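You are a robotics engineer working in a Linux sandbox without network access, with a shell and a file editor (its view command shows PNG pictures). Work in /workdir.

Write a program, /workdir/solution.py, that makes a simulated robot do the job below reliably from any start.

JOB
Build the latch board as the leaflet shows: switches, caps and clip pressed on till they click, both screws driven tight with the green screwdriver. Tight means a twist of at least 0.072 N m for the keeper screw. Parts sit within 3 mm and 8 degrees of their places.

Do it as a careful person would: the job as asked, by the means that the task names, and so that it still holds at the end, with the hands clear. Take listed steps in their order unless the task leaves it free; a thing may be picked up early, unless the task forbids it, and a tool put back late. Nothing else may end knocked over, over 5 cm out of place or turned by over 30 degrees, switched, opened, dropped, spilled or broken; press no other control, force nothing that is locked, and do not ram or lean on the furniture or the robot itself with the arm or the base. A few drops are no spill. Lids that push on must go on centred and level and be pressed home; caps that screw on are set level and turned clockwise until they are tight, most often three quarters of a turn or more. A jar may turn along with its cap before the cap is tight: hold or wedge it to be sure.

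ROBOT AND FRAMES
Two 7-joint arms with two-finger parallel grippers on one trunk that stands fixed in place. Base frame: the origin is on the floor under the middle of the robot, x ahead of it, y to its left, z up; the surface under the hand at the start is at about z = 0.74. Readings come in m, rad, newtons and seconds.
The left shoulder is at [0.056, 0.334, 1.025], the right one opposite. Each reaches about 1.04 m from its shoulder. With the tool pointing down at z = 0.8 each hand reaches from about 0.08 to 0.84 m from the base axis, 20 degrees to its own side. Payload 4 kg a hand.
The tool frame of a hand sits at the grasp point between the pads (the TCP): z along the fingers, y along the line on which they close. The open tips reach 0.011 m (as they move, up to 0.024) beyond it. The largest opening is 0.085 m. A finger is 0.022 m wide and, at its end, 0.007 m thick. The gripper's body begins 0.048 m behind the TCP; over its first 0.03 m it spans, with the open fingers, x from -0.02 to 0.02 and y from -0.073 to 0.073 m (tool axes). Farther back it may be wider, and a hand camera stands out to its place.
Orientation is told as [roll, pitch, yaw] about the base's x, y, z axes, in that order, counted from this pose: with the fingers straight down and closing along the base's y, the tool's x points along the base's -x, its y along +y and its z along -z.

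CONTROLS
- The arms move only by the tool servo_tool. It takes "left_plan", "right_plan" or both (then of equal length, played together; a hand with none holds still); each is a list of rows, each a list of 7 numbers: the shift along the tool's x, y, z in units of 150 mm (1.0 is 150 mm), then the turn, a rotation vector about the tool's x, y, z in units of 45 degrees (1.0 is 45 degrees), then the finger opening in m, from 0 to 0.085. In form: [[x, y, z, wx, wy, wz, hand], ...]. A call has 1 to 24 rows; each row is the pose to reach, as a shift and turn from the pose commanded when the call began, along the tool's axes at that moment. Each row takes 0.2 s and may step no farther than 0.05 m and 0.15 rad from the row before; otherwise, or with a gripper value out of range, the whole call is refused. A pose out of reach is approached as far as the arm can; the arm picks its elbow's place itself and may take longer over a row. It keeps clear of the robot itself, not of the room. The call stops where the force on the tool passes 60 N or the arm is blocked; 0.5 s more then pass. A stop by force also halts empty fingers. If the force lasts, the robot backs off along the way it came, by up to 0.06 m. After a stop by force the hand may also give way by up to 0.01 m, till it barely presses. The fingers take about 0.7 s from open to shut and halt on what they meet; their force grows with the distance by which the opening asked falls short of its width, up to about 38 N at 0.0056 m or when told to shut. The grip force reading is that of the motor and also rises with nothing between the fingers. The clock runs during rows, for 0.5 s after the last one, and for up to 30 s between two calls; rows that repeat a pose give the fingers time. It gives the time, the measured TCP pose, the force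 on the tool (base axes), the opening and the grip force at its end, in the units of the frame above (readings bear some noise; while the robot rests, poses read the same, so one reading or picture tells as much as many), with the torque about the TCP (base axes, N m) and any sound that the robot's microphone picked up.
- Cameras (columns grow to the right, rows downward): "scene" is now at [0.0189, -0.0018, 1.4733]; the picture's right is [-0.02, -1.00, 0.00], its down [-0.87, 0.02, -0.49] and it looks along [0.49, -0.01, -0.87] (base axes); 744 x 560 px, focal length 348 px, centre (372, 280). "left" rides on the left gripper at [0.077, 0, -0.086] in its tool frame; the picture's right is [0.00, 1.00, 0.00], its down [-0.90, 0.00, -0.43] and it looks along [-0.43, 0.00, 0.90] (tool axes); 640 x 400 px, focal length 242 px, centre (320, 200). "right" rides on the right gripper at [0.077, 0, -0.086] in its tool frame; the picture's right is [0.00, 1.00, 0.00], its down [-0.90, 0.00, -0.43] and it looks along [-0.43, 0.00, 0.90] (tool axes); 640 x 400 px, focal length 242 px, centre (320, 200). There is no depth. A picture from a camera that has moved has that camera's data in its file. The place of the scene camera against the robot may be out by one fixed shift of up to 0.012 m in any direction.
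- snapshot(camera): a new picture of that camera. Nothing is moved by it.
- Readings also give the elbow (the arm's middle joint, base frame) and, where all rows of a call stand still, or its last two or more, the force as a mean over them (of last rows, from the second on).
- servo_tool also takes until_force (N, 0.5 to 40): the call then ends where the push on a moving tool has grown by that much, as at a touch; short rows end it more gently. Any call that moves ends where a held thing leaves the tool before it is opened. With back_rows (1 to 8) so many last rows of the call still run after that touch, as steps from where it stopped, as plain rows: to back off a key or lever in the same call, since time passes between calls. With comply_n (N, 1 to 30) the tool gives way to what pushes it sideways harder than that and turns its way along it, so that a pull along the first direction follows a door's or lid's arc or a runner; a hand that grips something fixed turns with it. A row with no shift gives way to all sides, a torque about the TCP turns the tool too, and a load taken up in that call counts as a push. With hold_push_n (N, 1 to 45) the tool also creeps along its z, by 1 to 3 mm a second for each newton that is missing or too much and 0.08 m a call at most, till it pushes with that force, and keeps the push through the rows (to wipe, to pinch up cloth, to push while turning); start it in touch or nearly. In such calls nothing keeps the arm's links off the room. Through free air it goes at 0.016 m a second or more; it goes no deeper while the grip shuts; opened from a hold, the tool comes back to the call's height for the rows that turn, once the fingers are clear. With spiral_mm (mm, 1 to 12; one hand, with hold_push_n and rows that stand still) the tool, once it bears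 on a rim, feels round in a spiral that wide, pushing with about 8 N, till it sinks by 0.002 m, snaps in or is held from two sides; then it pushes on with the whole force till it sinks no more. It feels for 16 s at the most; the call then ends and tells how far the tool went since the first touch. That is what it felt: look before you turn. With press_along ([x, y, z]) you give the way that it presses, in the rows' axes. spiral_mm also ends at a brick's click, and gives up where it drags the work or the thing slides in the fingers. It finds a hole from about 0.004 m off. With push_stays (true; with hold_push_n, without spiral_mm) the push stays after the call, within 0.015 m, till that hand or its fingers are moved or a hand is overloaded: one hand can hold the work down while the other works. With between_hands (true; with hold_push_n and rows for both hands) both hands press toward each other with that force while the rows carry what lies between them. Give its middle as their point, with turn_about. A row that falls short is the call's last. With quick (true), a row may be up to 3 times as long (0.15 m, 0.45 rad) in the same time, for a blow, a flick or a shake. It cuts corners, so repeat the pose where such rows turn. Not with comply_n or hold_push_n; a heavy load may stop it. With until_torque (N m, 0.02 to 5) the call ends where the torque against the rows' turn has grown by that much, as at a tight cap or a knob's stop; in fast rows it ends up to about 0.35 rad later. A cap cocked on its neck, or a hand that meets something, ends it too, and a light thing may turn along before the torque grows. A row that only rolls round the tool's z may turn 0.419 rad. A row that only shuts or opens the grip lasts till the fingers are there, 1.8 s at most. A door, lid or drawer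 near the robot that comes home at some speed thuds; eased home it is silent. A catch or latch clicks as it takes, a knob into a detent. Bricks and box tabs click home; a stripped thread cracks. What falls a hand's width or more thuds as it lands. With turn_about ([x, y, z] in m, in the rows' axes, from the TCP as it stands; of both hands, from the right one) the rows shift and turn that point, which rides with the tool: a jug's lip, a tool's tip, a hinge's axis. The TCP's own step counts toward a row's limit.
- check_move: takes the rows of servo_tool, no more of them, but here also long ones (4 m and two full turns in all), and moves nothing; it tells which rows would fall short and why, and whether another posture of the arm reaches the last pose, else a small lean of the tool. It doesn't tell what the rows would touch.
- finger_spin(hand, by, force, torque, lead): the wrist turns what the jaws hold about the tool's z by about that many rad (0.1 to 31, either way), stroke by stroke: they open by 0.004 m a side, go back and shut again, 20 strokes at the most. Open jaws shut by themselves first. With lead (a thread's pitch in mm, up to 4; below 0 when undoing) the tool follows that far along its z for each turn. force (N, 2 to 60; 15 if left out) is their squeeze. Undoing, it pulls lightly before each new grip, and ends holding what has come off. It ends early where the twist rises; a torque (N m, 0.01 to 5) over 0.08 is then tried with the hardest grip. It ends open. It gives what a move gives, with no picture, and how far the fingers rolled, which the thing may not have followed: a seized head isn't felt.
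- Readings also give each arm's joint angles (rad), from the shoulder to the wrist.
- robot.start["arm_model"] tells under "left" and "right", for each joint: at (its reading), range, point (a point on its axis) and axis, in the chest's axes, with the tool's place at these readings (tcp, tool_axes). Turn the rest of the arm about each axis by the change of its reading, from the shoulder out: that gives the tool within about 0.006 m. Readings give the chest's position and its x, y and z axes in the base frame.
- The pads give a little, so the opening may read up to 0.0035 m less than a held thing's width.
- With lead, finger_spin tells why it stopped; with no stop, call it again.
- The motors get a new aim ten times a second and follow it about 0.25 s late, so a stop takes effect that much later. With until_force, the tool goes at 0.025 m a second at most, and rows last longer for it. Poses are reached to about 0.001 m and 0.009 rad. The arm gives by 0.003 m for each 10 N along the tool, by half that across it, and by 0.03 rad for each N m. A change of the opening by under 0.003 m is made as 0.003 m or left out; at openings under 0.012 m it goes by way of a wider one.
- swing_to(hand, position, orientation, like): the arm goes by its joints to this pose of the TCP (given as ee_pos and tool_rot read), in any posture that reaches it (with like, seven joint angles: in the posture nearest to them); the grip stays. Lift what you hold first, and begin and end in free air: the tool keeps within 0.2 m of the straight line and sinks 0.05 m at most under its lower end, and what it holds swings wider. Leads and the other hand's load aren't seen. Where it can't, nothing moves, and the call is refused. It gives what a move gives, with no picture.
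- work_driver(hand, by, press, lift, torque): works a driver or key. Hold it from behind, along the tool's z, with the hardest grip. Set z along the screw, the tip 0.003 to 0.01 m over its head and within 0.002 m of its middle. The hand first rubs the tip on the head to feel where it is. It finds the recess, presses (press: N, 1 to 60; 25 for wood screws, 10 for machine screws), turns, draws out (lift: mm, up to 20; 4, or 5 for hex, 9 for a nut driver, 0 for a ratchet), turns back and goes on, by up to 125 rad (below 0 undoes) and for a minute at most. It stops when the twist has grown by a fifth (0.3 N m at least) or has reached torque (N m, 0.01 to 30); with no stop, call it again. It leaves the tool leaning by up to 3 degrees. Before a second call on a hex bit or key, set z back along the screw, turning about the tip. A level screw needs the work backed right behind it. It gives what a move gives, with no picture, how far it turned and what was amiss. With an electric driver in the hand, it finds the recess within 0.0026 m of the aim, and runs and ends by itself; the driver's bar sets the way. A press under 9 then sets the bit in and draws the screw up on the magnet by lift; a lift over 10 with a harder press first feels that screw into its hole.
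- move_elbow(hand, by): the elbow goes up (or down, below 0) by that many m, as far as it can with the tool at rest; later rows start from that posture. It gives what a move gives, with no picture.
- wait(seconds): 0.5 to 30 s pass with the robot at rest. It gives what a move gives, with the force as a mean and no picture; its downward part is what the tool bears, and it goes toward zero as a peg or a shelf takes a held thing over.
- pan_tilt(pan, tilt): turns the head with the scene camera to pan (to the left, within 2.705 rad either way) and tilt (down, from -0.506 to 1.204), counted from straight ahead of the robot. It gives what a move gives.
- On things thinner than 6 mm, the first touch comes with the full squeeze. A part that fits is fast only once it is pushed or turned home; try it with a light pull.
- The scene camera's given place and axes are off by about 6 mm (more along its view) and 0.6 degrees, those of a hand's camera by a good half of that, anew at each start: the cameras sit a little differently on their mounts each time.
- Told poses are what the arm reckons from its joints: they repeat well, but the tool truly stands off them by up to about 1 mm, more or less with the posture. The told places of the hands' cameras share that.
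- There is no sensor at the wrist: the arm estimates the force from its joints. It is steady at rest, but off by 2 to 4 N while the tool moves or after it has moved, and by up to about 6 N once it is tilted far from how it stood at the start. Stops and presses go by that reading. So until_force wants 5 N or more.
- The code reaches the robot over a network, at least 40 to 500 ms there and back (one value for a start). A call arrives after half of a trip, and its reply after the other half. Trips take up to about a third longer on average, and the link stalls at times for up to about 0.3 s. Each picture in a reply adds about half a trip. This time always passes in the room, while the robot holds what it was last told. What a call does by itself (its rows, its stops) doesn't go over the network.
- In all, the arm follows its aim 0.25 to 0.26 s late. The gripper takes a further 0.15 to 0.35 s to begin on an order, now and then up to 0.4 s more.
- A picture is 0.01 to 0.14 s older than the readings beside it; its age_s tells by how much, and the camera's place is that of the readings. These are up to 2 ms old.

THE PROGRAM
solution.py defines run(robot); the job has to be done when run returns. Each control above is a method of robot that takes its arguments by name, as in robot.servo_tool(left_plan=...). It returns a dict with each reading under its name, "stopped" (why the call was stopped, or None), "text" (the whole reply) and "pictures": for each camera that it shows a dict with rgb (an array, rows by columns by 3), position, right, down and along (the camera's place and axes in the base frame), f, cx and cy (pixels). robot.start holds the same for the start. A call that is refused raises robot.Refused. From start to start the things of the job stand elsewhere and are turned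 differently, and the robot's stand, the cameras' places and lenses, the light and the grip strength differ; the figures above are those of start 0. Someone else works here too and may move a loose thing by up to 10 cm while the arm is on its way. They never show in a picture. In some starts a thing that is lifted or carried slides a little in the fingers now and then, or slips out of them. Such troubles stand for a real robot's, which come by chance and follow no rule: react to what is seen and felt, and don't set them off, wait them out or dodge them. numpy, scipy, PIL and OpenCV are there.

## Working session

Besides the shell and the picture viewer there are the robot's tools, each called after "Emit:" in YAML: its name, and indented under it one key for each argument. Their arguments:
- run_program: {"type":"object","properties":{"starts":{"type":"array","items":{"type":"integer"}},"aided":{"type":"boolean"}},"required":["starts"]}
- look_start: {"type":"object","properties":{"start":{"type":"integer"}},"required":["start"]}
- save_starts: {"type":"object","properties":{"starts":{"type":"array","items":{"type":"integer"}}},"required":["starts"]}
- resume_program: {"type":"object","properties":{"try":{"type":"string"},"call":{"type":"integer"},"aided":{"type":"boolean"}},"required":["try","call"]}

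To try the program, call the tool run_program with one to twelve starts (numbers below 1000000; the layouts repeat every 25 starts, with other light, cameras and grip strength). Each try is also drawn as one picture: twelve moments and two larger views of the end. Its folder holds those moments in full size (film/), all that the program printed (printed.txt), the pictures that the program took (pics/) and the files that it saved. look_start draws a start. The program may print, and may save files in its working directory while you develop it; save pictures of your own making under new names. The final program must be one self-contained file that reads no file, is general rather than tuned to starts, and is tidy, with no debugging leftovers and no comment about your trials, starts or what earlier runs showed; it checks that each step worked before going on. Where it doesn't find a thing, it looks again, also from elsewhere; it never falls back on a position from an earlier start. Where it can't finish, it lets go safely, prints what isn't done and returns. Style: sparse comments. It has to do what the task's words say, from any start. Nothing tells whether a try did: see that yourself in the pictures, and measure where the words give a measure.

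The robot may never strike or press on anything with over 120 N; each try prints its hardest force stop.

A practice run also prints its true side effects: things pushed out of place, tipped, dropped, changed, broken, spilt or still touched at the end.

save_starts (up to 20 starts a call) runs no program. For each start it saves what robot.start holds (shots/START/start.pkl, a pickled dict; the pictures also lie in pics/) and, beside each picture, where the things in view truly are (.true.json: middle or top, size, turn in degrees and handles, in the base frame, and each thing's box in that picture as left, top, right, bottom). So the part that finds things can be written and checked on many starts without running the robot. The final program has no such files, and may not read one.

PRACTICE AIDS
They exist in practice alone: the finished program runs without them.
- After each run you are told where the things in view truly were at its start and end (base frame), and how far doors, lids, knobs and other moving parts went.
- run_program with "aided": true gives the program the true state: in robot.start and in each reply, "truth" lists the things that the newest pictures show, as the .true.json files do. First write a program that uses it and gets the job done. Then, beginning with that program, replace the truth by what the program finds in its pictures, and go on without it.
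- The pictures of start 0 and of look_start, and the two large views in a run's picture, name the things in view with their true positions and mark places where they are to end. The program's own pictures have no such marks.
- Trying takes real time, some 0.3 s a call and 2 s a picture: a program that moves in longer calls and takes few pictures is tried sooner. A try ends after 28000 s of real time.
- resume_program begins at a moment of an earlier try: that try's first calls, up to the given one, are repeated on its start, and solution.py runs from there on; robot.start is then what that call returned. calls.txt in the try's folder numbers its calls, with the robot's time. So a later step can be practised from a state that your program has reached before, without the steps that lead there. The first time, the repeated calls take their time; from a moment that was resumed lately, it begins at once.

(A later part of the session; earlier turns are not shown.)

```bash
cd /workdir; cat src/00_head.py src/10_shapes.py src/20_fit.py src/30_models.py
```

```text
"""Builds the latch board: finds the parts, seats them in the leaflet's order and drives the two screws."""
import contextlib
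import functools
import itertools

import cv2
import numpy as np
from scipy import ndimage
from scipy.spatial.transform import Rotation

MM = 0.001
DEG = np.pi / 180
EX, EY, EZ = np.eye(3)


# ---------------------------------------------------------------- poses (4 x 4 matrices)

def pose(p=(0, 0, 0), R=None):
    T = np.eye(4)
    T[:3, 3] = p
    if R is not None:
        T[:3, :3] = R
    return T


def rot(vector):
    return Rotation.from_rotvec(np.asarray(vector, float)).as_matrix()


def rotvec(R):
    return Rotation.from_matrix(R[:3, :3]).as_rotvec()


def turn(axis, angle):
    return pose(R=rot(np.asarray(axis, float) * angle))


def inv(T):
    return pose(-T[:3, :3].T @ T[:3, 3], T[:3, :3].T)


def apply(T, points):
    return np.asarray(points) @ T[:3, :3].T + T[:3, 3]


def shifted(T, d):
    return pose(T[:3, 3] + d, T[:3, :3])


def unit(v):
    v = np.asarray(v, float)
    return v / np.maximum(np.linalg.norm(v, axis=-1, keepdims=True), 1e-12)


def wrap(angle):
    return (angle + np.pi) % (2 * np.pi) - np.pi


def dist(a, b):
    return float(np.linalg.norm(np.asarray(a) - b))


# ---------------------------------------------------------------- shapes (given in mm)

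class Solid:
    """A convex body made of stacked rings of corners."""

    def __init__(self, rings, edges=True):
        self.rings = np.asarray(rings, float) * MM
        self.drawn = edges
        self.corners = self.rings.reshape(-1, 3)
        a, b = self.rings[:-1], self.rings[1:]
        self.sides = unit(np.cross(np.roll(b, -1, 1) - a, b - np.roll(a, -1, 1)))
        self.axis = unit(np.cross(self.rings[0, 1] - self.rings[0, 0], self.rings[0, 2] - self.rings[0, 1]))
        self.normals = np.vstack([self.sides.reshape(-1, 3), -self.axis, self.axis])
        self.offsets = (self.corners @ self.normals.T).max(0)

    def moved(self, T):
        return Solid(apply(T, self.rings) / MM, self.drawn)

    def depth(self, points):
        return (self.offsets - points @ self.normals.T).min(-1)

    def hides(self, eye, points):
        if np.linalg.norm(np.cross(unit(points - eye), self.corners.mean(0) - eye), axis=1).min() > \
                np.linalg.norm(np.ptp(self.corners, axis=0)):
            return np.zeros(len(points), bool)
        rate = (points - eye) @ self.normals.T
        rate[np.abs(rate) < 1e-12] = 1e-12
        t = (self.offsets - self.normals @ eye) / rate
        return np.maximum(np.where(rate < 0, t, 0).max(1), 0) < np.minimum(np.where(rate > 0, t, 1).min(1), 1)

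    def skin(self, gap):
        """Points all over its surface."""
        ends = np.broadcast_to(self.rings.mean(1, keepdims=True), self.rings.shape)
        rings, points = [ends[0], *self.rings, ends[-1]], []
        for a, b in zip(rings, rings[1:]):
            for ring in np.linspace(a, b, int(np.linalg.norm(b - a, axis=1).max() / gap) + 2):
                points += [np.linspace(p, q, int(dist(p, q) / gap) + 1, False) for p, q in zip(ring, np.roll(ring, -1, 0))]
        return np.vstack(points)

    def edges(self):
        k, n = self.rings.shape[:2]
        for i, j in itertools.product(range(k), range(n)):
            yield (self.rings[i, j], self.rings[i, (j + 1) % n],
                   self.sides[i - 1, j] if i else -self.axis, self.sides[i, j] if i < k - 1 else self.axis)
            if i < k - 1:
                yield self.rings[i, j], self.rings[i + 1, j], self.sides[i, j - 1], self.sides[i, j]


def oval(x, y, r, n=24):
    a = 2 * np.pi * (np.arange(n) + 0.5) / n
    return np.c_[x + r * np.cos(a), y + r * np.sin(a)]


def rect(x0, x1, y0, y1, r=0):
    corners = [(x1 - r, y1 - r), (x0 + r, y1 - r), (x0 + r, y0 + r), (x1 - r, y0 + r)]
    if not r:
        return np.array(corners, float)
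    return np.array([(x + r * np.cos(a), y + r * np.sin(a)) for k, (x, y) in enumerate(corners)
                     for a in (k + np.arange(4) / 3) * np.pi / 2])


def level(outline, z):
    return np.c_[outline, np.full(len(outline), z)]


def prism(outline, z0, z1, edges=True):
    return Solid([level(outline, z0), level(outline, z1)], edges)


def box(x0, x1, y0, y1, z0, z1, edges=True):
    return prism(rect(x0, x1, y0, y1), z0, z1, edges)


def lathe(profile, x=0, y=0, n=24):
    return Solid([level(oval(x, y, r, n), z) for z, r in profile])


def spread(a, b, gap):
    n = max(1, int(round(dist(a, b) / gap)))
    return a + np.outer((np.arange(n) + 0.5) / n, b - a), np.tile(unit(b - a), (n, 1))


class Shape:
    """Solids, plus marks: (loop, facing) for the rims of holes and for printed lines."""

    def __init__(self, solids, marks=(), gap=1.0):
        self.solids = solids
        self.corners = np.vstack([s.corners for s in solids])
        self.ends = np.cumsum([len(s.corners) for s in solids[:-1]], dtype=int)
        rows = []
        for solid in (s for s in solids if s.drawn):
            for a, b, n1, n2 in solid.edges():
                if n1 @ n2 < 0.9999:
                    p, t = spread(a, b, gap * MM)
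                    rows.append(np.hstack([p, t, np.tile([*n1, *n2, solids.index(solid)], (len(p), 1))]))
        rows = np.vstack(rows)
        p, n1, n2 = rows[:, :3], rows[:, 6:9], rows[:, 9:12]
        sharp = np.sum(n1 * n2, 1) < 0.75
        buried = 0
        for step in (n1 + n2, n1 - n2, n2 - n1):
            probe = p + 0.15 * MM * unit(np.where(sharp[:, None], step, n1 + n2))
            buried = buried + np.any([(s.depth(probe) > 0) & (rows[:, 12] != k) for k, s in enumerate(solids)], 0)
        rows = np.c_[rows[:, :12], sharp][buried % 2 == 0]
        lines = [rows]
        for loop, facing in marks:
            for a, b in zip(loop * MM, np.roll(loop, -1, 0) * MM):
                p, t = spread(a, b, gap * MM)
                lines.append(np.hstack([p, t, np.tile([*facing, *facing, 1], (len(p), 1))]))
        rows = np.vstack(lines)
        self.points, self.along, self.n1, self.n2 = (rows[:, k:k + 3] for k in (0, 3, 6, 9))
        self.sharp = rows[:, 12] > 0

    def only(self, keep):
        for name in ("points", "along", "n1", "n2", "sharp"):
            setattr(self, name, getattr(self, name)[keep])
        return self

    def depth(self, points):
        return np.max([s.depth(points) for s in self.solids], 0)

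    def hides(self, eye, points):
        points = points + 0.25 * MM * unit(eye - points)
        return np.any([s.hides(eye, points) for s in self.solids], 0)

    def outline(self, eye):
        """Indices of the edge points that show from this place."""
        view = unit(eye - self.points)
        f1, f2 = np.sum(view * self.n1, 1), np.sum(view * self.n2, 1)
        index = np.flatnonzero(((f1 > 0) != (f2 > 0)) | (self.sharp & (np.minimum(f1, f2) > 0)))
        lifted = self.points[index] + 0.05 * MM * unit(self.n1[index] + self.n2[index])
        return index[~self.hides(eye, lifted)] if len(index) else index


class Lines:
    """Edges that always show."""

    def __init__(self, lines):
        self.points, self.along = (np.vstack(k) for k in zip(*(spread(a * MM, b * MM, 0.5 * MM) for a, b in lines)))
        self.corners = self.points

    def outline(self, eye):
        return np.arange(len(self.points))


# ---------------------------------------------------------------- pictures and model fitting

class View:
    """A picture with its camera's pose. `blind` masks the pixels that the robot covers."""

    def __init__(self, picture, T=None):
        axes = np.array([picture[k] for k in ("right", "down", "along")], float).T
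        self.T = pose(picture["position"], Rotation.from_matrix(axes).as_matrix()) if T is None else T
        self.f, self.centre = picture["f"], np.array([picture["cx"], picture["cy"]]) - 0.5
        self.rgb = np.asarray(picture["rgb"], np.float32)[..., :3]
        self.blind = np.zeros(self.rgb.shape[:2], np.uint8)
        smooth = cv2.GaussianBlur(self.rgb, (0, 0), 0.6)
        self.slopes = [cv2.Sobel(smooth, -1, *d, ksize=3, scale=1 / 8) for d in ((1, 0), (0, 1))]
        self.grain = max(float(np.median(np.linalg.norm(self.slopes[0], axis=2))), 0.3)

    @property
    def eye(self):
        return self.T[:3, 3]

    def pixels(self, points):
        local = apply(inv(self.T), points)
        return local[..., :2] / np.maximum(local[..., 2:], 0.005) * self.f + self.centre

    def ground(self, uv, z):
        uv = np.asarray(uv, float)
        rays = np.concatenate([(uv - self.centre) / self.f, np.ones_like(uv[..., :1])], -1) @ self.T[:3, :3].T
        return self.eye + rays * (z - self.eye[2]) / np.minimum(rays[..., 2:], -1e-3)

    def shows(self, uv):
        h, w = self.blind.shape
        u, v = np.rint(np.clip(uv[..., 0], 0, w - 1)).astype(int), np.rint(np.clip(uv[..., 1], 0, h - 1)).astype(int)
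        return (u > 1) & (u < w - 2) & (v > 1) & (v < h - 2) & (self.blind[v, u] == 0)

    def paint(self, solid, T, canvas):
        uv = np.clip(self.pixels(apply(T, solid.corners)), -4000, 4000)
        cv2.fillConvexPoly(canvas, cv2.convexHull(np.rint(uv * 16).astype(np.int32)), 1, cv2.LINE_8, 4)

    def cover(self, shape, T):
        """The shape's silhouette."""
        canvas = np.zeros(self.blind.shape, np.uint8)
        for solid in shape.solids:
            self.paint(solid, T, canvas)
        return canvas

    def edge_near(self, uv, normal, reach):
        """How far along each normal the nearest clear edge lies, and how clear it is (0 to 1)."""
        steps = np.arange(-reach - 0.5, reach + 0.75, 0.5)
        at = (uv[:, None] + steps[:, None] * normal[:, None]).astype(np.float32)
        gx, gy = (cv2.remap(s, at[..., 0], at[..., 1], cv2.INTER_LINEAR) for s in self.slopes)
        nx, ny = normal[:, 0, None, None], normal[:, 1, None, None]
        across, aslant = np.linalg.norm(gx * nx + gy * ny, axis=2), np.linalg.norm(gx * ny - gy * nx, axis=2)
        left, mid, right = across[:, :-2], across[:, 1:-1], across[:, 2:]
        clear = np.clip(mid - aslant[:, 1:-1] - 1.5 * self.grain, 0, None)
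        clear = clear / (clear + 4 * self.grain) * ((mid >= left) & (mid > right))
        k = np.arange(len(uv)), np.argmax(clear * np.exp(-0.5 * (steps[1:-1] / reach) ** 2), 1)
        fine = 0.25 * (right[k] - left[k]) / np.maximum(2 * mid[k] - left[k] - right[k], 1e-6)
        return steps[1:-1][k[1]] + np.clip(fine, -0.5, 0.5), clear[k]


def visible_edges(shape, T, view, others=()):
    index = shape.outline(apply(inv(T), view.eye))
    points = apply(T, shape.points[index])
    keep = view.shows(view.pixels(points))
    for other, where in others:
        if keep.any():
            keep[keep] = ~other.hides(apply(inv(where), view.eye), apply(inv(where), points[keep]))
    return index[keep]


def edge_terms(shape, T, view, index, reach):
    """Misfit (px) and weight of each edge point, and how a shift of the point changes the misfit."""
    points = apply(T, shape.points[index])
    uv = view.pixels(points)
    way = view.pixels(points + 0.1 * MM * shape.along[index] @ T[:3, :3].T) - uv
    normal = unit(way[:, ::-1] * [1, -1])
    offset, clear = view.edge_near(uv, normal, reach)
    depth = (points - view.eye) @ view.T[:3, 2]
    pull = np.c_[normal * view.f, -np.sum(normal * (uv - view.centre), 1)] / depth[:, None] @ view.T[:3, :3].T
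    return points, offset, clear, pull, np.minimum(np.linalg.norm(way, axis=1) * 10, 2)


def fit(shape, T, views, slack, axes=np.eye(3), others=(), reaches=(6, 4, 3, 2, 1.5, 1.5), about=None):
    """Moves a shape (or one shape for each view) till its edges lie on those in the views.

    slack: how far it may go along (m) and turn about (rad) the given axes. Returns the pose and the
    share of its edges that were found.
    """
    start, state, found = T, np.zeros(6), 0.0
    shapes = shape if isinstance(shape, list) else [shape] * len(views)
    about = apply(T, shapes[0].corners.mean(0)) if about is None else about
    for k, reach in enumerate(reaches):
        if k % 2 == 0:
            shown = [visible_edges(s, T, view, others) for s, view in zip(shapes, views)]
        terms = [edge_terms(s, T, view, index, reach) for s, view, index in zip(shapes, views, shown) if len(index)]
        if not terms:
            return start, 0.0
        points, offset, clear, pull, length = (np.concatenate(t) for t in zip(*terms))
        J = np.c_[pull @ axes, np.cross(points - about, pull) @ axes] * slack
        step = np.zeros(6)
        for _ in range(4):
            weight = clear * length / (1 + ((offset - J @ step) / (0.3 * reach)) ** 2) ** 2
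            step = np.linalg.solve((J.T * weight) @ J + np.eye(6), (J.T * weight) @ offset - state)
        state += step
        shift, spin = axes @ (state * slack)[:3], axes @ (state * slack)[3:]
        T = pose(about + shift, rot(spin)) @ pose(-about) @ start
        found = float(np.average(clear * np.exp(-0.5 * ((offset - J @ step) / 0.7) ** 2), weights=length))
    return T, found


def slack(shift, turn_deg):
    return np.r_[np.broadcast_to(shift, 3) * MM, np.broadcast_to(turn_deg, 3) * DEG]


# ---------------------------------------------------------------- the things of the job

def at(x, y, z=0, yaw=0):
    return pose(np.array([x, y, z]) * MM, rot(EZ * yaw * DEG))


def hole(x, y, r, z):
    return level(oval(x, y, r, 16), z), EZ


def board_shape():
    solids = [prism(rect(-104, 104, -46, 50, 4), -4, 0), box(69, 75, -3, 3, 0, 5)]
    marks = []
    for x in (-58, 0, 58):
        solids += [prism(oval(x + s * 11.1, 30 - s * 5.15, 1.25, 16), 0, 6.6) for s in (-1, 1)]
        marks += [(level(rect(x - 16.5 - w, x + 16.5 + w, 19.5 - w, 40.5 + w, 1.5 + w), 0.01), EZ) for w in (-0.7, 0.7)]
    for x in (-94, 94):
        solids.append(prism(oval(x, 30, 6.85), 0, 11))
        marks.append(hole(x, 30, 2.74, 11))
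    solids += [prism(oval(x, y, 3), 0, 15) for x, y in POSTS]
    solids += [prism(oval(x, y, 1.4, 16), 0, 4.5) for x in (-53, 7) for y in (-5.8, 5.8)]
    solids += [box(69.2, 98.8, y, y + 3.1, 0, 4) for y in (-38.5, -24.6)]
    solids += [box(x, x + 3.1, -35.4, -24.6, 0, 4) for x in (69.2, 95.7)]
    shape = Shape(solids, marks)
    return shape.only((shape.points[:, 1] < 45 * MM) & (shape.points[:, 2] > -MM))


def slide_shape():
    solids = [prism(rect(-66, 66, -8, 8, 2), 0, 9)]
    for x in (-58.6, 51.7):
        barb = np.array([(3.3, -26), (11.3, -19.8), (11.3, -18.3), (3.3, -18.3)]) + [x, 0]
        solids += [box(x - 3.3, x + 3.3, -26, -8, 0, 9), prism(barb, 0, 9)]
    return Shape(solids, [(level(rect(x - 4.1, x + 4.1, -3.3, 3.3), 9), EZ) for x in (-45, 35)])


POSTS = [(-36, 0), (24, 0), (-45, -30), (35, -30)]
BOARD = board_shape()
FIXTURE = Shape([box(-129, 129, -61, 61, -10, -4)] + [
    box(*sorted((a * 90, a * 119)), *sorted((b * 35, b * 61)), -4, 3) for a in (-1, 1) for b in (-1, 1)], gap=3)
SWITCH = Shape([prism(rect(-14.6, 14.6, -8.6, 8.6, 1.5), 0, 10), box(-8.9, -6, -11.05, -8.6, 3.5, 6.5),
                box(14.6, 22.5, -4.4, -3.6, 2.8, 7.4), box(14.6, 22.5, 3.6, 4.4, 2.8, 7.4)],
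               [hole(-11.1, 5.15, 1.4, 10), hole(11.1, -5.15, 1.4, 10)], 0.5)
LEVER = Shape([prism(oval(0, 0, 8, 32), 0, 8.8), box(-33, 0, -3.5, 3.5, 0, 8.8), box(-33, -26, 3.5, 16, 0, 8.8)],
              [hole(0, 0, 3.35, 8.8)], 0.5)
SLIDE = slide_shape()
CAP = Shape([lathe([(0, 7), (8.8, 7), (10, 5.8)], n=32)], gap=0.5)
CLIP = Shape([box(-7, 7, -7, 7, 0, 9), box(-7, 7, 3.8, 7, 9, 18), box(-7, 7, -7, -3.8, 9, 18)], gap=0.5)
SPRING = Shape([lathe([(-11, 4.9), (11, 4.9)]).moved(turn(EY, np.pi / 2))], gap=0.5)
BAR = Shape([prism(rect(-101, 101, -6.2, 6.2, 2.5), 0, 8)], [hole(-94, 0, 2.65, 8), hole(94, 0, 2.65, 8)])
SCREW = Shape([lathe([(-16, 1.9), (0, 1.9)], n=16), lathe([(0, 4), (3.2, 4), (4.2, 3)])], gap=0.4)
DRIVER = Shape([lathe(profile).moved(turn(EY, np.pi / 2)) for profile in (
    [(-95.5, 4), (-92, 10.1), (-87, 14.6), (-80, 16.2), (-42, 16), (-28, 14.6), (-16, 12.2)],
    [(-16, 12.2), (0, 12.8), (6, 11.6), (9, 5.5)], [(9, 2.8), (103, 2.8), (108, 0.9)])])


# ---------------------------------------------------------------- the gripper (tool axes)

DOWN = np.diag([-1.0, 1.0, -1.0])
CAMERA = pose([0.0766, 0, -0.0861], rot(-0.4445 * EY) @ rot(np.pi / 2 * EZ))
WIDE = 0.085
PAD = 0.011


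def tip_depth(opening):
    """How far the fingertips reach beyond the TCP."""
    return np.sqrt(0.0575 ** 2 - (opening / 2 - 0.0057) ** 2) - 0.033


@functools.lru_cache(None)
def gripper_shape(mm):
    y, z = mm / 2 + 0.14, tip_depth(mm * MM) / MM
    solids = [lathe([(-350, 46), (-143, 46)], n=12), lathe([(-143, 38), (-72, 38)], n=12),
              box(0, 78, -48, 48, -180, -143), box(55, 100, -23, 23, -120, -74), box(-20, 20, -32, 32, -72, -47)]
    for s in (-1, 1):
        for rings in ([(z - 37.5, 11, y, y + 6.5), (z, 11, y, y + 6.5)],
                      [(z - 38, 8, y + 5, y + 19), (z - 12, 7.5, y + 5, y + 14), (z - 3, 6, y + 5, y + 8)],
                      [(-72, 20, 5, y + 12), (z - 50, 19.5, y + 3, y + 19), (z - 38, 15, y + 5, y + 15)],
                      [(-74, 14, 30, 62 + y / 5), (z - 46, 13.5, y + 18, y + 35)]):
            solids.append(Solid([level(rect(-x, x, *sorted((s * a, s * b))), h) for h, x, a, b in rings]))
    return Shape(solids, gap=3)


def gripper(opening):
    return gripper_shape(int(round(np.clip(opening, 0, WIDE) / MM)))


@functools.lru_cache(None)
def gripper_skin(mm):
    """Close points on the fingers' ends, and sparse ones on the rest."""
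    solids = gripper_shape(mm).solids
    ends = np.vstack([s.skin(2 * MM) for s in solids[5:7] + solids[9:11]])
    cut = tip_depth(mm * MM) - 0.022
    rest = np.vstack([s.skin(0.008) for s in solids])
    return ends[ends[:, 2] > cut], rest[rest[:, 2] <= cut]


def pad_lines(opening):
    """The edges of the pads that the hand's camera sees."""
    y, z = opening / MM / 2 + 0.14, tip_depth(opening) / MM
    lines = [((8, 0, 0), (-8, 0, 0)), ((-11, 0, -5), (-11, 0, -36.5)), ((11, 0.6, -3.67), (11, 5.8, -3.67)),
             ((11, 6.42, -4), (11, 6.42, -12)), ((11, 1.4, -4), (11, 1.4, -36.5)), ((11, 2, -37.5), (11, 4.5, -37.5)),
             ((-11, 0.3, -37.5), (-11, 1.5, -37.5))]
    return Lines([(np.array(line) + [0, y, z]) * [1, s, 1] for line in lines for s in (-1, 1)])


def fit_mount(shots):
    """The camera's pose on the hand, from (view, pad lines) pairs taken in the tool's frame."""
    views, shapes = (list(k) for k in zip(*shots))
    eye, across = CAMERA[:3, 3], CAMERA[:3, :3]
    starts = [pose(across @ [a, b, 0] * MM) for a in (-4, 0, 4) for b in (-4, 0, 4)]
    rough = [fit(shapes, T, views, slack(3, 0.01), reaches=(6, 6, 4, 3, 2, 1.5), about=eye) for T in starts]
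    T, _ = fit(shapes, max(rough, key=lambda r: r[1])[0], views, slack(3, 0.15), reaches=(2, 1.5, 1.5), about=eye)
    return inv(T) @ CAMERA
```

```bash
cd /workdir; cat src/40_arm.py src/50_kinds.py src/55_seeing.py
```

```text
# ---------------------------------------------------------------- the arms

TABLE = 0.74
UPPER_ARM, FOREARM, HAND = 0.4208, 0.3143, 0.3105


class Trouble(Exception):
    """A step did not work."""


class Dropped(Trouble):
    """What the hand held has left it."""


def facing(yaw, pitch=0.0):
    """Fingers down, then pitched toward the camera's side, then turned about the vertical."""
    return rot(EZ * yaw) @ rot(EY * pitch) @ DOWN


def angle_about(a, b, axis):
    return np.arctan2(np.sum(np.cross(a, b) * axis, -1), np.sum(a * b, -1))


def between(A, B, share):
    return pose(A[:3, 3] + share * (B[:3, 3] - A[:3, 3]), A[:3, :3] @ rot(share * rotvec(inv(A) @ B)))


def line(A, B, step=0.04, swing=0.13):
    n = int(np.ceil(max(dist(A[:3, 3], B[:3, 3]) / step, np.linalg.norm(rotvec(inv(A) @ B)) / swing, 1)))
    return [between(A, B, (k + 1) / n) for k in range(n)]


class Link:
    """The robot, with its newest readings."""

    def __init__(self, robot):
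        self.robot, self.readings = robot, dict(robot.start)

    def call(self, control, **arguments):
        try:
            reply = getattr(self.robot, control)(**arguments)
        except self.robot.Refused as refusal:
            raise Trouble(f"{control} was refused: {refusal}")
        self.readings.update(reply)
        return reply


class Arm:
    def __init__(self, link, name):
        self.link, self.name, self.side = link, name, 1 if name == "left" else -1
        joints = link.robot.start["arm_model"][name]["point"]
        self.shoulder = np.array(joints[1]) + link.robot.start["chest position"]
        self.home = self.T, self.reading("joint angles")
        self.mount, self.mat, self.grip = CAMERA, None, WIDE
        self.load, self.width = None, 0.0

    def reading(self, key):
        return np.array(self.link.readings[f"{self.name}_{key}"], float)

    @property
    def T(self):
        return pose(self.reading("ee_pos"), Rotation.from_euler("xyz", self.reading("tool_rot")).as_matrix() @ DOWN)

    @property
    def opening(self):
        return float(self.reading("opening"))

    def posture(self, T, swivel=20 * DEG):
        """Distance from shoulder to wrist, and the three wrist angles, with the elbow up and out."""
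        z = T[..., :3, 2]
        span = T[..., :3, 3] - HAND * z - self.shoulder
        d, u = np.linalg.norm(span, axis=-1, keepdims=True), unit(span)
        up = unit(EZ - u * u[..., 2:])
        bulge = up * np.cos(swivel) + self.side * np.cross(up, u) * np.sin(swivel)
        part = np.clip((d * d + UPPER_ARM ** 2 - FOREARM ** 2) / (2 * d), 0, UPPER_ARM)
        forearm = unit(span - u * part - bulge * np.sqrt(UPPER_ARM ** 2 - part ** 2))
        hinge = unit(np.cross(forearm, z))
        return (d[..., 0], angle_about(np.cross(bulge, u), hinge, forearm),
                np.arccos(np.clip(np.sum(forearm * z, -1), -1, 1)), angle_about(-hinge, T[..., :3, 1], z))

    def strain(self, T):
        """How awkward a pose is: 0 is easy, and from 1 on it counts as out of reach."""
        d, roll, bend, twist = self.posture(T)
        return np.max([(d - 0.68) / 0.042, (0.33 - d) / 0.05, (np.abs(roll) - 1.5) / 0.6, (0.55 - bend) / 0.25,
                       (bend - 1.6) / 0.3, (np.abs(twist) - 2.4) / 0.6, 0 * d], 0)

    def play(self, poses, grip=None, **options):
        """Runs through the poses. Rows count from the commanded pose, for which the measured one stands in."""
        self.grip = self.grip if grip is None else float(np.clip(grip, 0, WIDE))
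        start, poses, reply = self.T, list(poses), None
        while poses:
            steps = [inv(start) @ T for T in poses[:24]]
            rows = [[*map(float, S[:3, 3] / 0.15), *map(float, rotvec(S) / (np.pi / 4)), self.grip] for S in steps]
            reply = self.link.call("servo_tool", **{f"{self.name}_plan": rows}, **options)
            self.check_load()
            if reply["stopped"]:
                break
            start, poses = poses[:24][-1], poses[24:]
        return reply

    def check_load(self):
        if self.load and self.opening < 0.4 * self.width:
            raise Dropped(f"the {self.load.kind.name} slipped out")

    def through(self, *stops, grip=None, rest=0, step=0.04, **options):
        """Goes in straight lines from stop to stop."""
        poses = []
        for A, B in zip((self.T,) + stops, stops):
            poses += line(A, B, step) + [B]
        return self.play(poses[:-1] + poses[-1:] * rest, grip, **options)

    def route(self, start, goal, twist=None):
        """A straight way on which the hand rolls the way that the last joint allows."""
        za, zb = start[:3, 2], goal[:3, 2]
        tilt = unit(np.cross(za, zb)) * np.arccos(np.clip(za @ zb, -1, 1))
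        roll = angle_about(rot(tilt) @ start[:3, 0], goal[:3, 0], zb)

        def way(roll, n):
            return [pose(start[:3, 3] + s * (goal[:3, 3] - start[:3, 3]), rot(s * tilt) @ start[:3, :3] @ rot(s * roll * EZ))
                    for s in np.arange(n + 1) / n]
        twists = np.unwrap(self.posture(np.array(way(roll, 30)))[3])
        twist = twists[0] if twist is None else twist
        roll -= 2 * np.pi * np.round((twists[-1] + twist + wrap(twists[0] - twist) - twists[0]) / (2 * np.pi))
        n = max(dist(start[:3, 3], goal[:3, 3]) / 0.04, np.hypot(roll, np.linalg.norm(tilt)) / 0.14, 1)
        return way(roll, int(np.ceil(n)))[1:]

    def is_at(self, goal, within=0.004, degrees=2.5):
        return dist(self.T[:3, 3], goal[:3, 3]) < within and np.linalg.norm(rotvec(inv(self.T) @ goal)) < degrees * DEG

        return self.play([self.T] * 3, opening)

    def rise(self, by, **options):
        return self.through(shifted(self.T, EZ * by), rest=1, **options)

    def feel_down(self, to, force=6):
        """Sinks slowly toward a pose; tells whether it met something on the way."""
        return bool(self.through(to, step=2.5 * MM, rest=1, until_force=force)["stopped"])

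    def push(self, force, rows=8, **options):
        """Pushes straight down; tells whether something snapped."""
        down = [float(k) for k in -self.T[2, :3]]
        return "heard: snap" in self.play([self.T] * rows, hold_push_n=force, press_along=down, **options)["text"]

    def look(self):
        view = View(self.link.call("snapshot", camera=self.name)["pictures"][self.name], self.T @ self.mount)
        for solid in gripper(self.opening).solids[4:]:
            view.paint(solid, self.T, view.blind)
        view.blind = cv2.dilate(view.blind, np.ones((3, 3), np.uint8))
        return view

    def calibrate(self):
        """Finds where the camera sits on the hand, from the pads at several openings."""
        shots = []
        for opening in (0.055, 0.012, 0.03, WIDE):
            self.play([self.T] * 5, opening)
            picture = self.link.call("snapshot", camera=self.name)["pictures"][self.name]
            shots.append((View(picture, CAMERA), pad_lines(self.opening)))
        self.mount = fit_mount(shots)


# ---------------------------------------------------------------- kinds of parts

# Colours as (log red / green, log blue / green), less those of the mat.
TINTS = {"mat": (0, 0), "plain": (0.16, 0.12), "red": (0.98, 0.02), "orange": (0.66, -0.45), "wood": (0.39, -0.27),
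         "yellow": (0.34, -0.84), "blue": (-0.17, 0.55), "green": (-0.45, -0.36)}
UPRIGHT, UPSIDE_DOWN, ON_EDGE, ON_END = np.eye(4), turn(EX, np.pi), turn(EX, -np.pi / 2), turn(EY, np.pi / 2)


class Grip:
    """A way to pinch a part, in mm. lean: how far (degrees) the hand may lean if it is to seat the part from
    this grip; None if the grip only serves to lay the part down another way."""

    def __init__(self, point, axis, width, lean=None):
        self.point, self.axis, self.width, self.lean = np.array(point) * MM, axis, width * MM, lean


class Kind:
    """rests: the ways it can lie, each with the turn after which it looks the same again. It is seated from
    the first of them, and the first `usual` are the likely ones."""

    def __init__(self, name, shape, tint, rests, grips, usual=1):
        self.name, self.shape, self.tint, self.grips, self.usual = name, shape, tint, grips, usual
        self.rests = []
        for T, period in rests:
            corners = apply(T, shape.corners)
            low, high = corners.min(0), corners.max(0)
            self.rests.append((pose(-np.r_[(low + high)[:2] / 2, low[2]]) @ T, period * DEG))
        self.middle = (shape.corners.min(0) + shape.corners.max(0)) / 2
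        self.radius = float(np.linalg.norm(shape.corners - self.middle, axis=1).max())

    def lying(self, rest, x, y, yaw):
        return pose([x, y, TABLE], rot(EZ * yaw)) @ self.rests[rest][0]


def switch_kind(name, tint):
    return Kind(name, SWITCH, tint, [(UPRIGHT, 360), (UPSIDE_DOWN, 360), (ON_EDGE, 360)],
                [Grip((6.5, 0, 5), EY, 17.2, 30), Grip((0, 0, 5), EZ, 10)])


BLACK_SWITCH, GREY_SWITCH = switch_kind("black switch", "plain"), switch_kind("grey switch", "plain")
RED_SWITCH = switch_kind("red switch", "red")
CAM_LEVER = Kind("cam lever", LEVER, "orange", [(UPRIGHT, 360), (UPSIDE_DOWN, 360), (ON_EDGE @ UPSIDE_DOWN, 360)],
                 [Grip((-12.5, 2, 4.4), EX, 41, 25), Grip((0, 0, 4.4), EY, 16), Grip((-14, 0, 4.4), EZ, 8.8)])
LATCH_SLIDE = Kind("latch slide", SLIDE, "plain", [(UPRIGHT, 360), (UPSIDE_DOWN, 360), (ON_EDGE, 360)],
                   [Grip((x, 0, 4.5), EY, 16, 30) for x in (0, -20, 15)] + [Grip((0, 0, 4.5), EZ, 9)])
PUSH_CAP = Kind("cap", CAP, "blue", [(UPRIGHT, 0), (ON_END, 360), (UPSIDE_DOWN, 0)], [Grip((0, 0, 5), EY, 14, 25)])
WIRE_CLIP = Kind("clip", CLIP, "green", [(UPRIGHT, 180), (ON_END, 360), (ON_EDGE, 360), (UPSIDE_DOWN, 180)],
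                 [Grip((0, 0, 9), EX, 14, 25), Grip((0, 0, 9), EY, 14, 25)], usual=3)
RETURN_SPRING = Kind("spring", SPRING, "plain", [(UPRIGHT, 180)], [Grip((0, 0, 0), EY, 9.7, 25)])
KEEPER_BAR = Kind("keeper bar", BAR, "yellow", [(UPRIGHT, 180), (ON_EDGE, 180)],
                  [Grip((x, 0, 4), EY, 12.4, 30) for x in (0, -30, 30)] + [Grip((x, 0, 4), EY, 12.4) for x in (-60, 60)]
                  + [Grip((0, 0, 4), EZ, 8)])
KEEPER_SCREW = Kind("screw", SCREW, "plain", [(turn(EY, 81 * DEG), 360), (UPSIDE_DOWN, 0)], [Grip((0, 0, 2), EY, 8, 7)])
SCREWDRIVER = Kind("screwdriver", DRIVER, "green", [(turn(EY, 2 * DEG), 360)], [Grip((-6, 0, 0), EY, 25, 12)])
KINDS = (BLACK_SWITCH, RED_SWITCH, GREY_SWITCH, CAM_LEVER, LATCH_SLIDE, PUSH_CAP, WIRE_CLIP, RETURN_SPRING, KEEPER_BAR,
         KEEPER_SCREW, SCREWDRIVER)
SHINY = (KEEPER_SCREW, RETURN_SPRING)
TERMINALS = np.array([(x, y, 6) for x in (18, 20, 22) for y in (-4, 4)]) * MM


# ---------------------------------------------------------------- telling the parts in a picture

BARE, OWN, ALIKE, HIDDEN = range(4)


def log_colours(view):
    logs = np.log(cv2.GaussianBlur(view.rgb, (0, 0), 0.7) + 3)
    return logs[..., ::2] - logs[..., 1:2], logs.mean(2)


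def mat_colour(view, guess=(-0.13, -0.19), radii=(0.2, 0.12, 0.06)):
    colour = log_colours(view)[0][::4, ::4][view.blind[::4, ::4] == 0]
    for radius in radii:
        near = np.linalg.norm(colour - guess, axis=1) < radius
        guess = np.median(colour[near], 0) if near.sum() > 200 else guess
    return guess


def grown(mask, by=1):
    return cv2.dilate(mask.astype(np.uint8), np.ones((2 * by + 1,) * 2, np.uint8)) > 0


def tinted(view, names):
    return np.isin(view.tint, [list(TINTS).index(name) for name in names.split()])


def classify(view, mat):
    """Gives the view, for each pixel, `tint` (an index into TINTS), `shade` (log brightness over the mat's),
    `taken` (not the mat) and `pale` (a trace of grey)."""
    colour, bright = log_colours(view)
    colour = colour - mat_colour(view, mat, (0.06, 0.05)).astype(np.float32)
    bare = ((np.linalg.norm(colour, axis=2) < 0.07) & (view.blind == 0)).astype(np.float32)
    small = [cv2.GaussianBlur(cv2.resize(k, None, fx=0.125, fy=0.125, interpolation=cv2.INTER_AREA), (0, 0), 2.5)
             for k in (bright * bare, bare)]
    usual = float(np.sum(bright * bare) / max(bare.sum(), 1))
    view.shade = bright - cv2.resize((small[0] + 0.01 * usual) / (small[1] + 0.01), bright.shape[::-1])
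    view.tint = np.argmin([np.sum((colour - np.float32(t)) ** 2, 2) for t in TINTS.values()], 0).astype(np.uint8)
    rough = cv2.morphologyEx(bright, cv2.MORPH_GRADIENT, np.ones((3, 3), np.uint8))
    coloured = grown(view.tint > 1, 2)
    view.tint[(view.tint == 0) & ((view.shade < -0.7) | (view.shade > 0.3) | (rough > 0.36))] = 1
    view.taken = (view.tint > 0) & (view.blind == 0)
    view.tint[(view.tint == 1) & coloured] = 0
    view.pale = (colour @ unit(TINTS["plain"]) > 0.055) & ~coloured
    return view


def region(view, kind):
    """The pixels that have this kind's colours, with small gaps closed."""
    mask = view.taken if kind is SCREWDRIVER else tinted(view, kind.tint)
    if kind is CAM_LEVER:
        mask |= grown(mask) & tinted(view, "wood")
    if kind in SHINY:
        mask |= view.pale & grown(mask, 3)
    size = max(int(0.0035 * view.f / (view.eye[2] - TABLE)) | 1, 3) if kind in SHINY + (SCREWDRIVER,) else 3
    brush = cv2.getStructuringElement(cv2.MORPH_ELLIPSE, (size, size))
    return ndimage.binary_fill_holes(cv2.morphologyEx((mask & (view.blind == 0)).astype(np.uint8), cv2.MORPH_CLOSE, brush))


def overlap(view, shape, T, crop, corner):
    """How well a silhouette matches the blob in a crop with this top left corner, and the silhouette's middle."""
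    canvas = np.zeros(crop.shape, np.uint8)
    uv = np.rint((np.clip(view.pixels(apply(T, shape.corners)), -4000, 4000) - corner) * 16).astype(np.int32)
    for solid in np.split(uv, shape.ends):
        cv2.fillConvexPoly(canvas, cv2.convexHull(solid), 1, cv2.LINE_8, 4)
    m, n = cv2.moments(canvas), np.bincount(crop[canvas > 0], minlength=4)
    share = (n[OWN] + n[ALIKE]) / (n[BARE] + n[ALIKE] + 0.3 * n[HIDDEN] + np.count_nonzero(crop == OWN))
    return share, np.array([m["m10"], m["m01"]]) / max(m["m00"], 1) + corner


def brass_share(view, points):
    uv = view.pixels(points)[None].astype(np.float32)
    brass = grown(tinted(view, "orange wood yellow")).astype(np.float32)
    return float(cv2.remap(brass, uv[..., 0], uv[..., 1], cv2.INTER_NEAREST).mean())


class Part:
    """A loose part as it was seen: how it lies, and how well that fits the picture."""

    def __init__(self, kind, rest, T, score):
        self.kind, self.rest, self.T, self.score = kind, rest, T, score

    @property
    def place(self):
        return apply(self.T, self.kind.middle)


def match(view, kind, crop, corner, rests):
    """The pose in which a part of this kind explains a blob best."""
    pixels = np.argwhere(crop == OWN)[:, ::-1] + corner
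    spot = view.ground(pixels.mean(0), TABLE + 0.005)
    spread_out = view.ground(pixels, spot[2]) - spot
    axis = np.linalg.svd(spread_out, full_matrices=False)[2][0]
    low, high = np.percentile(spread_out @ axis, [0.5, 99.5])
    long = kind.radius > 0.05
    slides = (0, low + kind.radius, high - kind.radius) if long and high - low < 1.9 * kind.radius else (0,)

    def centred(rest, yaw, slide=0):
        T = kind.lying(rest, *spot[:2], yaw)
        T = shifted(T, spot + slide * axis - view.ground(overlap(view, kind.shape, T, crop, corner)[1], spot[2]))
        return overlap(view, kind.shape, T, crop, corner)[0], rest, yaw, T
    tried = []
    for rest, slide in itertools.product(rests, slides):
        yaws = np.arange(0, max(kind.rests[rest][1], 1e-3), np.pi if long else 12 * DEG) + np.arctan2(axis[1], axis[0])
        row = [centred(rest, yaw, slide) for yaw in yaws]
        tried += [r for k, r in enumerate(row) if len(row) < 3 or r[0] >= max(row[k - 1][0], row[(k + 1) % len(row)][0])]
    tried.sort(key=lambda r: -r[0])
    best, shade = None, np.median(view.shade[pixels[:, 1], pixels[:, 0]])
    for share, rest, yaw, T in (r for r in tried[:5] if r[0] > max(0.4, tried[0][0] - 0.15)):
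        if kind in SHINY:
            share, _, _, T = max((centred(rest, yaw + a * DEG) for a in range(-8, 9, 2)), key=lambda r: r[0])
            score = share + (0.15 if kind is RETURN_SPRING else 0.08)
        else:
            T, found = fit(kind.shape, T, [view], slack([3, 3, 0.01], [0.01, 0.01, 5]), reaches=(4, 3, 2, 1.5))
            score = 0.6 * overlap(view, kind.shape, T, crop, corner)[0] + 0.6 * found
        if kind.shape is SWITCH:
            score += 0.2 * brass_share(view, apply(T, TERMINALS)) - 0.1
        if kind in (BLACK_SWITCH, GREY_SWITCH):
            score -= np.clip((shade + 0.3) * (1 if kind is BLACK_SWITCH else -1), 0, 0.3)
        score -= 0.05 * (rest >= kind.usual)
        if best is None or score > best.score:
            best = Part(kind, rest, T, score)
    return best


def sightings(view, kind, hidden, near=None, within=1.0, any_rest=False):
    """The blobs in a view that look like a part of this kind, the best first."""
    hidden = np.pad(hidden[2:-2, 2:-2] | (view.blind[2:-2, 2:-2] > 0), 2, constant_values=True)
    labels, _ = ndimage.label(region(view, kind) & ~hidden, np.ones((3, 3)))
    coded = np.pad(np.where(hidden, HIDDEN, ALIKE * (labels > 0)).astype(np.uint8), 400, constant_values=HIDDEN)
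    found = []
    for label, (rows, columns) in enumerate(ndimage.find_objects(labels), 1):
        pixels = np.argwhere(labels[rows, columns] == label)[:, ::-1] + [columns.start, rows.start]
        spot = view.ground(pixels.mean(0), TABLE + 0.005)
        if len(pixels) < 12 or near is not None and dist(spot[:2], near[:2]) > within or dist(spot, view.eye) > 0.5:
            continue
        span = cv2.minEnclosingCircle(view.ground(pixels, spot[2])[:, :2].astype(np.float32) / MM)[1] * MM
        cut = not all(view.shows(pixels + d).all() for d in ((0, 2), (0, -2), (2, 0), (-2, 0)))
        if cut and kind.radius < 0.05 or not 0.5 * kind.radius < span < 1.2 * kind.radius + 0.003:
            continue
        uv = view.pixels(apply(kind.lying(0, *spot[:2], 0), kind.shape.corners))
        margin = int(min(0.6 * np.ptp(uv, axis=0).max() + 3, 400))
        corner, end = pixels.min(0) - margin, pixels.max(0) + margin
        crop = coded[corner[1] + 400:end[1] + 401, corner[0] + 400:end[0] + 401].copy()
        crop[tuple((pixels - corner).T[::-1])] = OWN
        seen = match(view, kind, crop, corner, range(len(kind.rests) if any_rest else kind.usual))
        found += [seen] if seen else []
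    return sorted(found, key=lambda s: -s.score)
```

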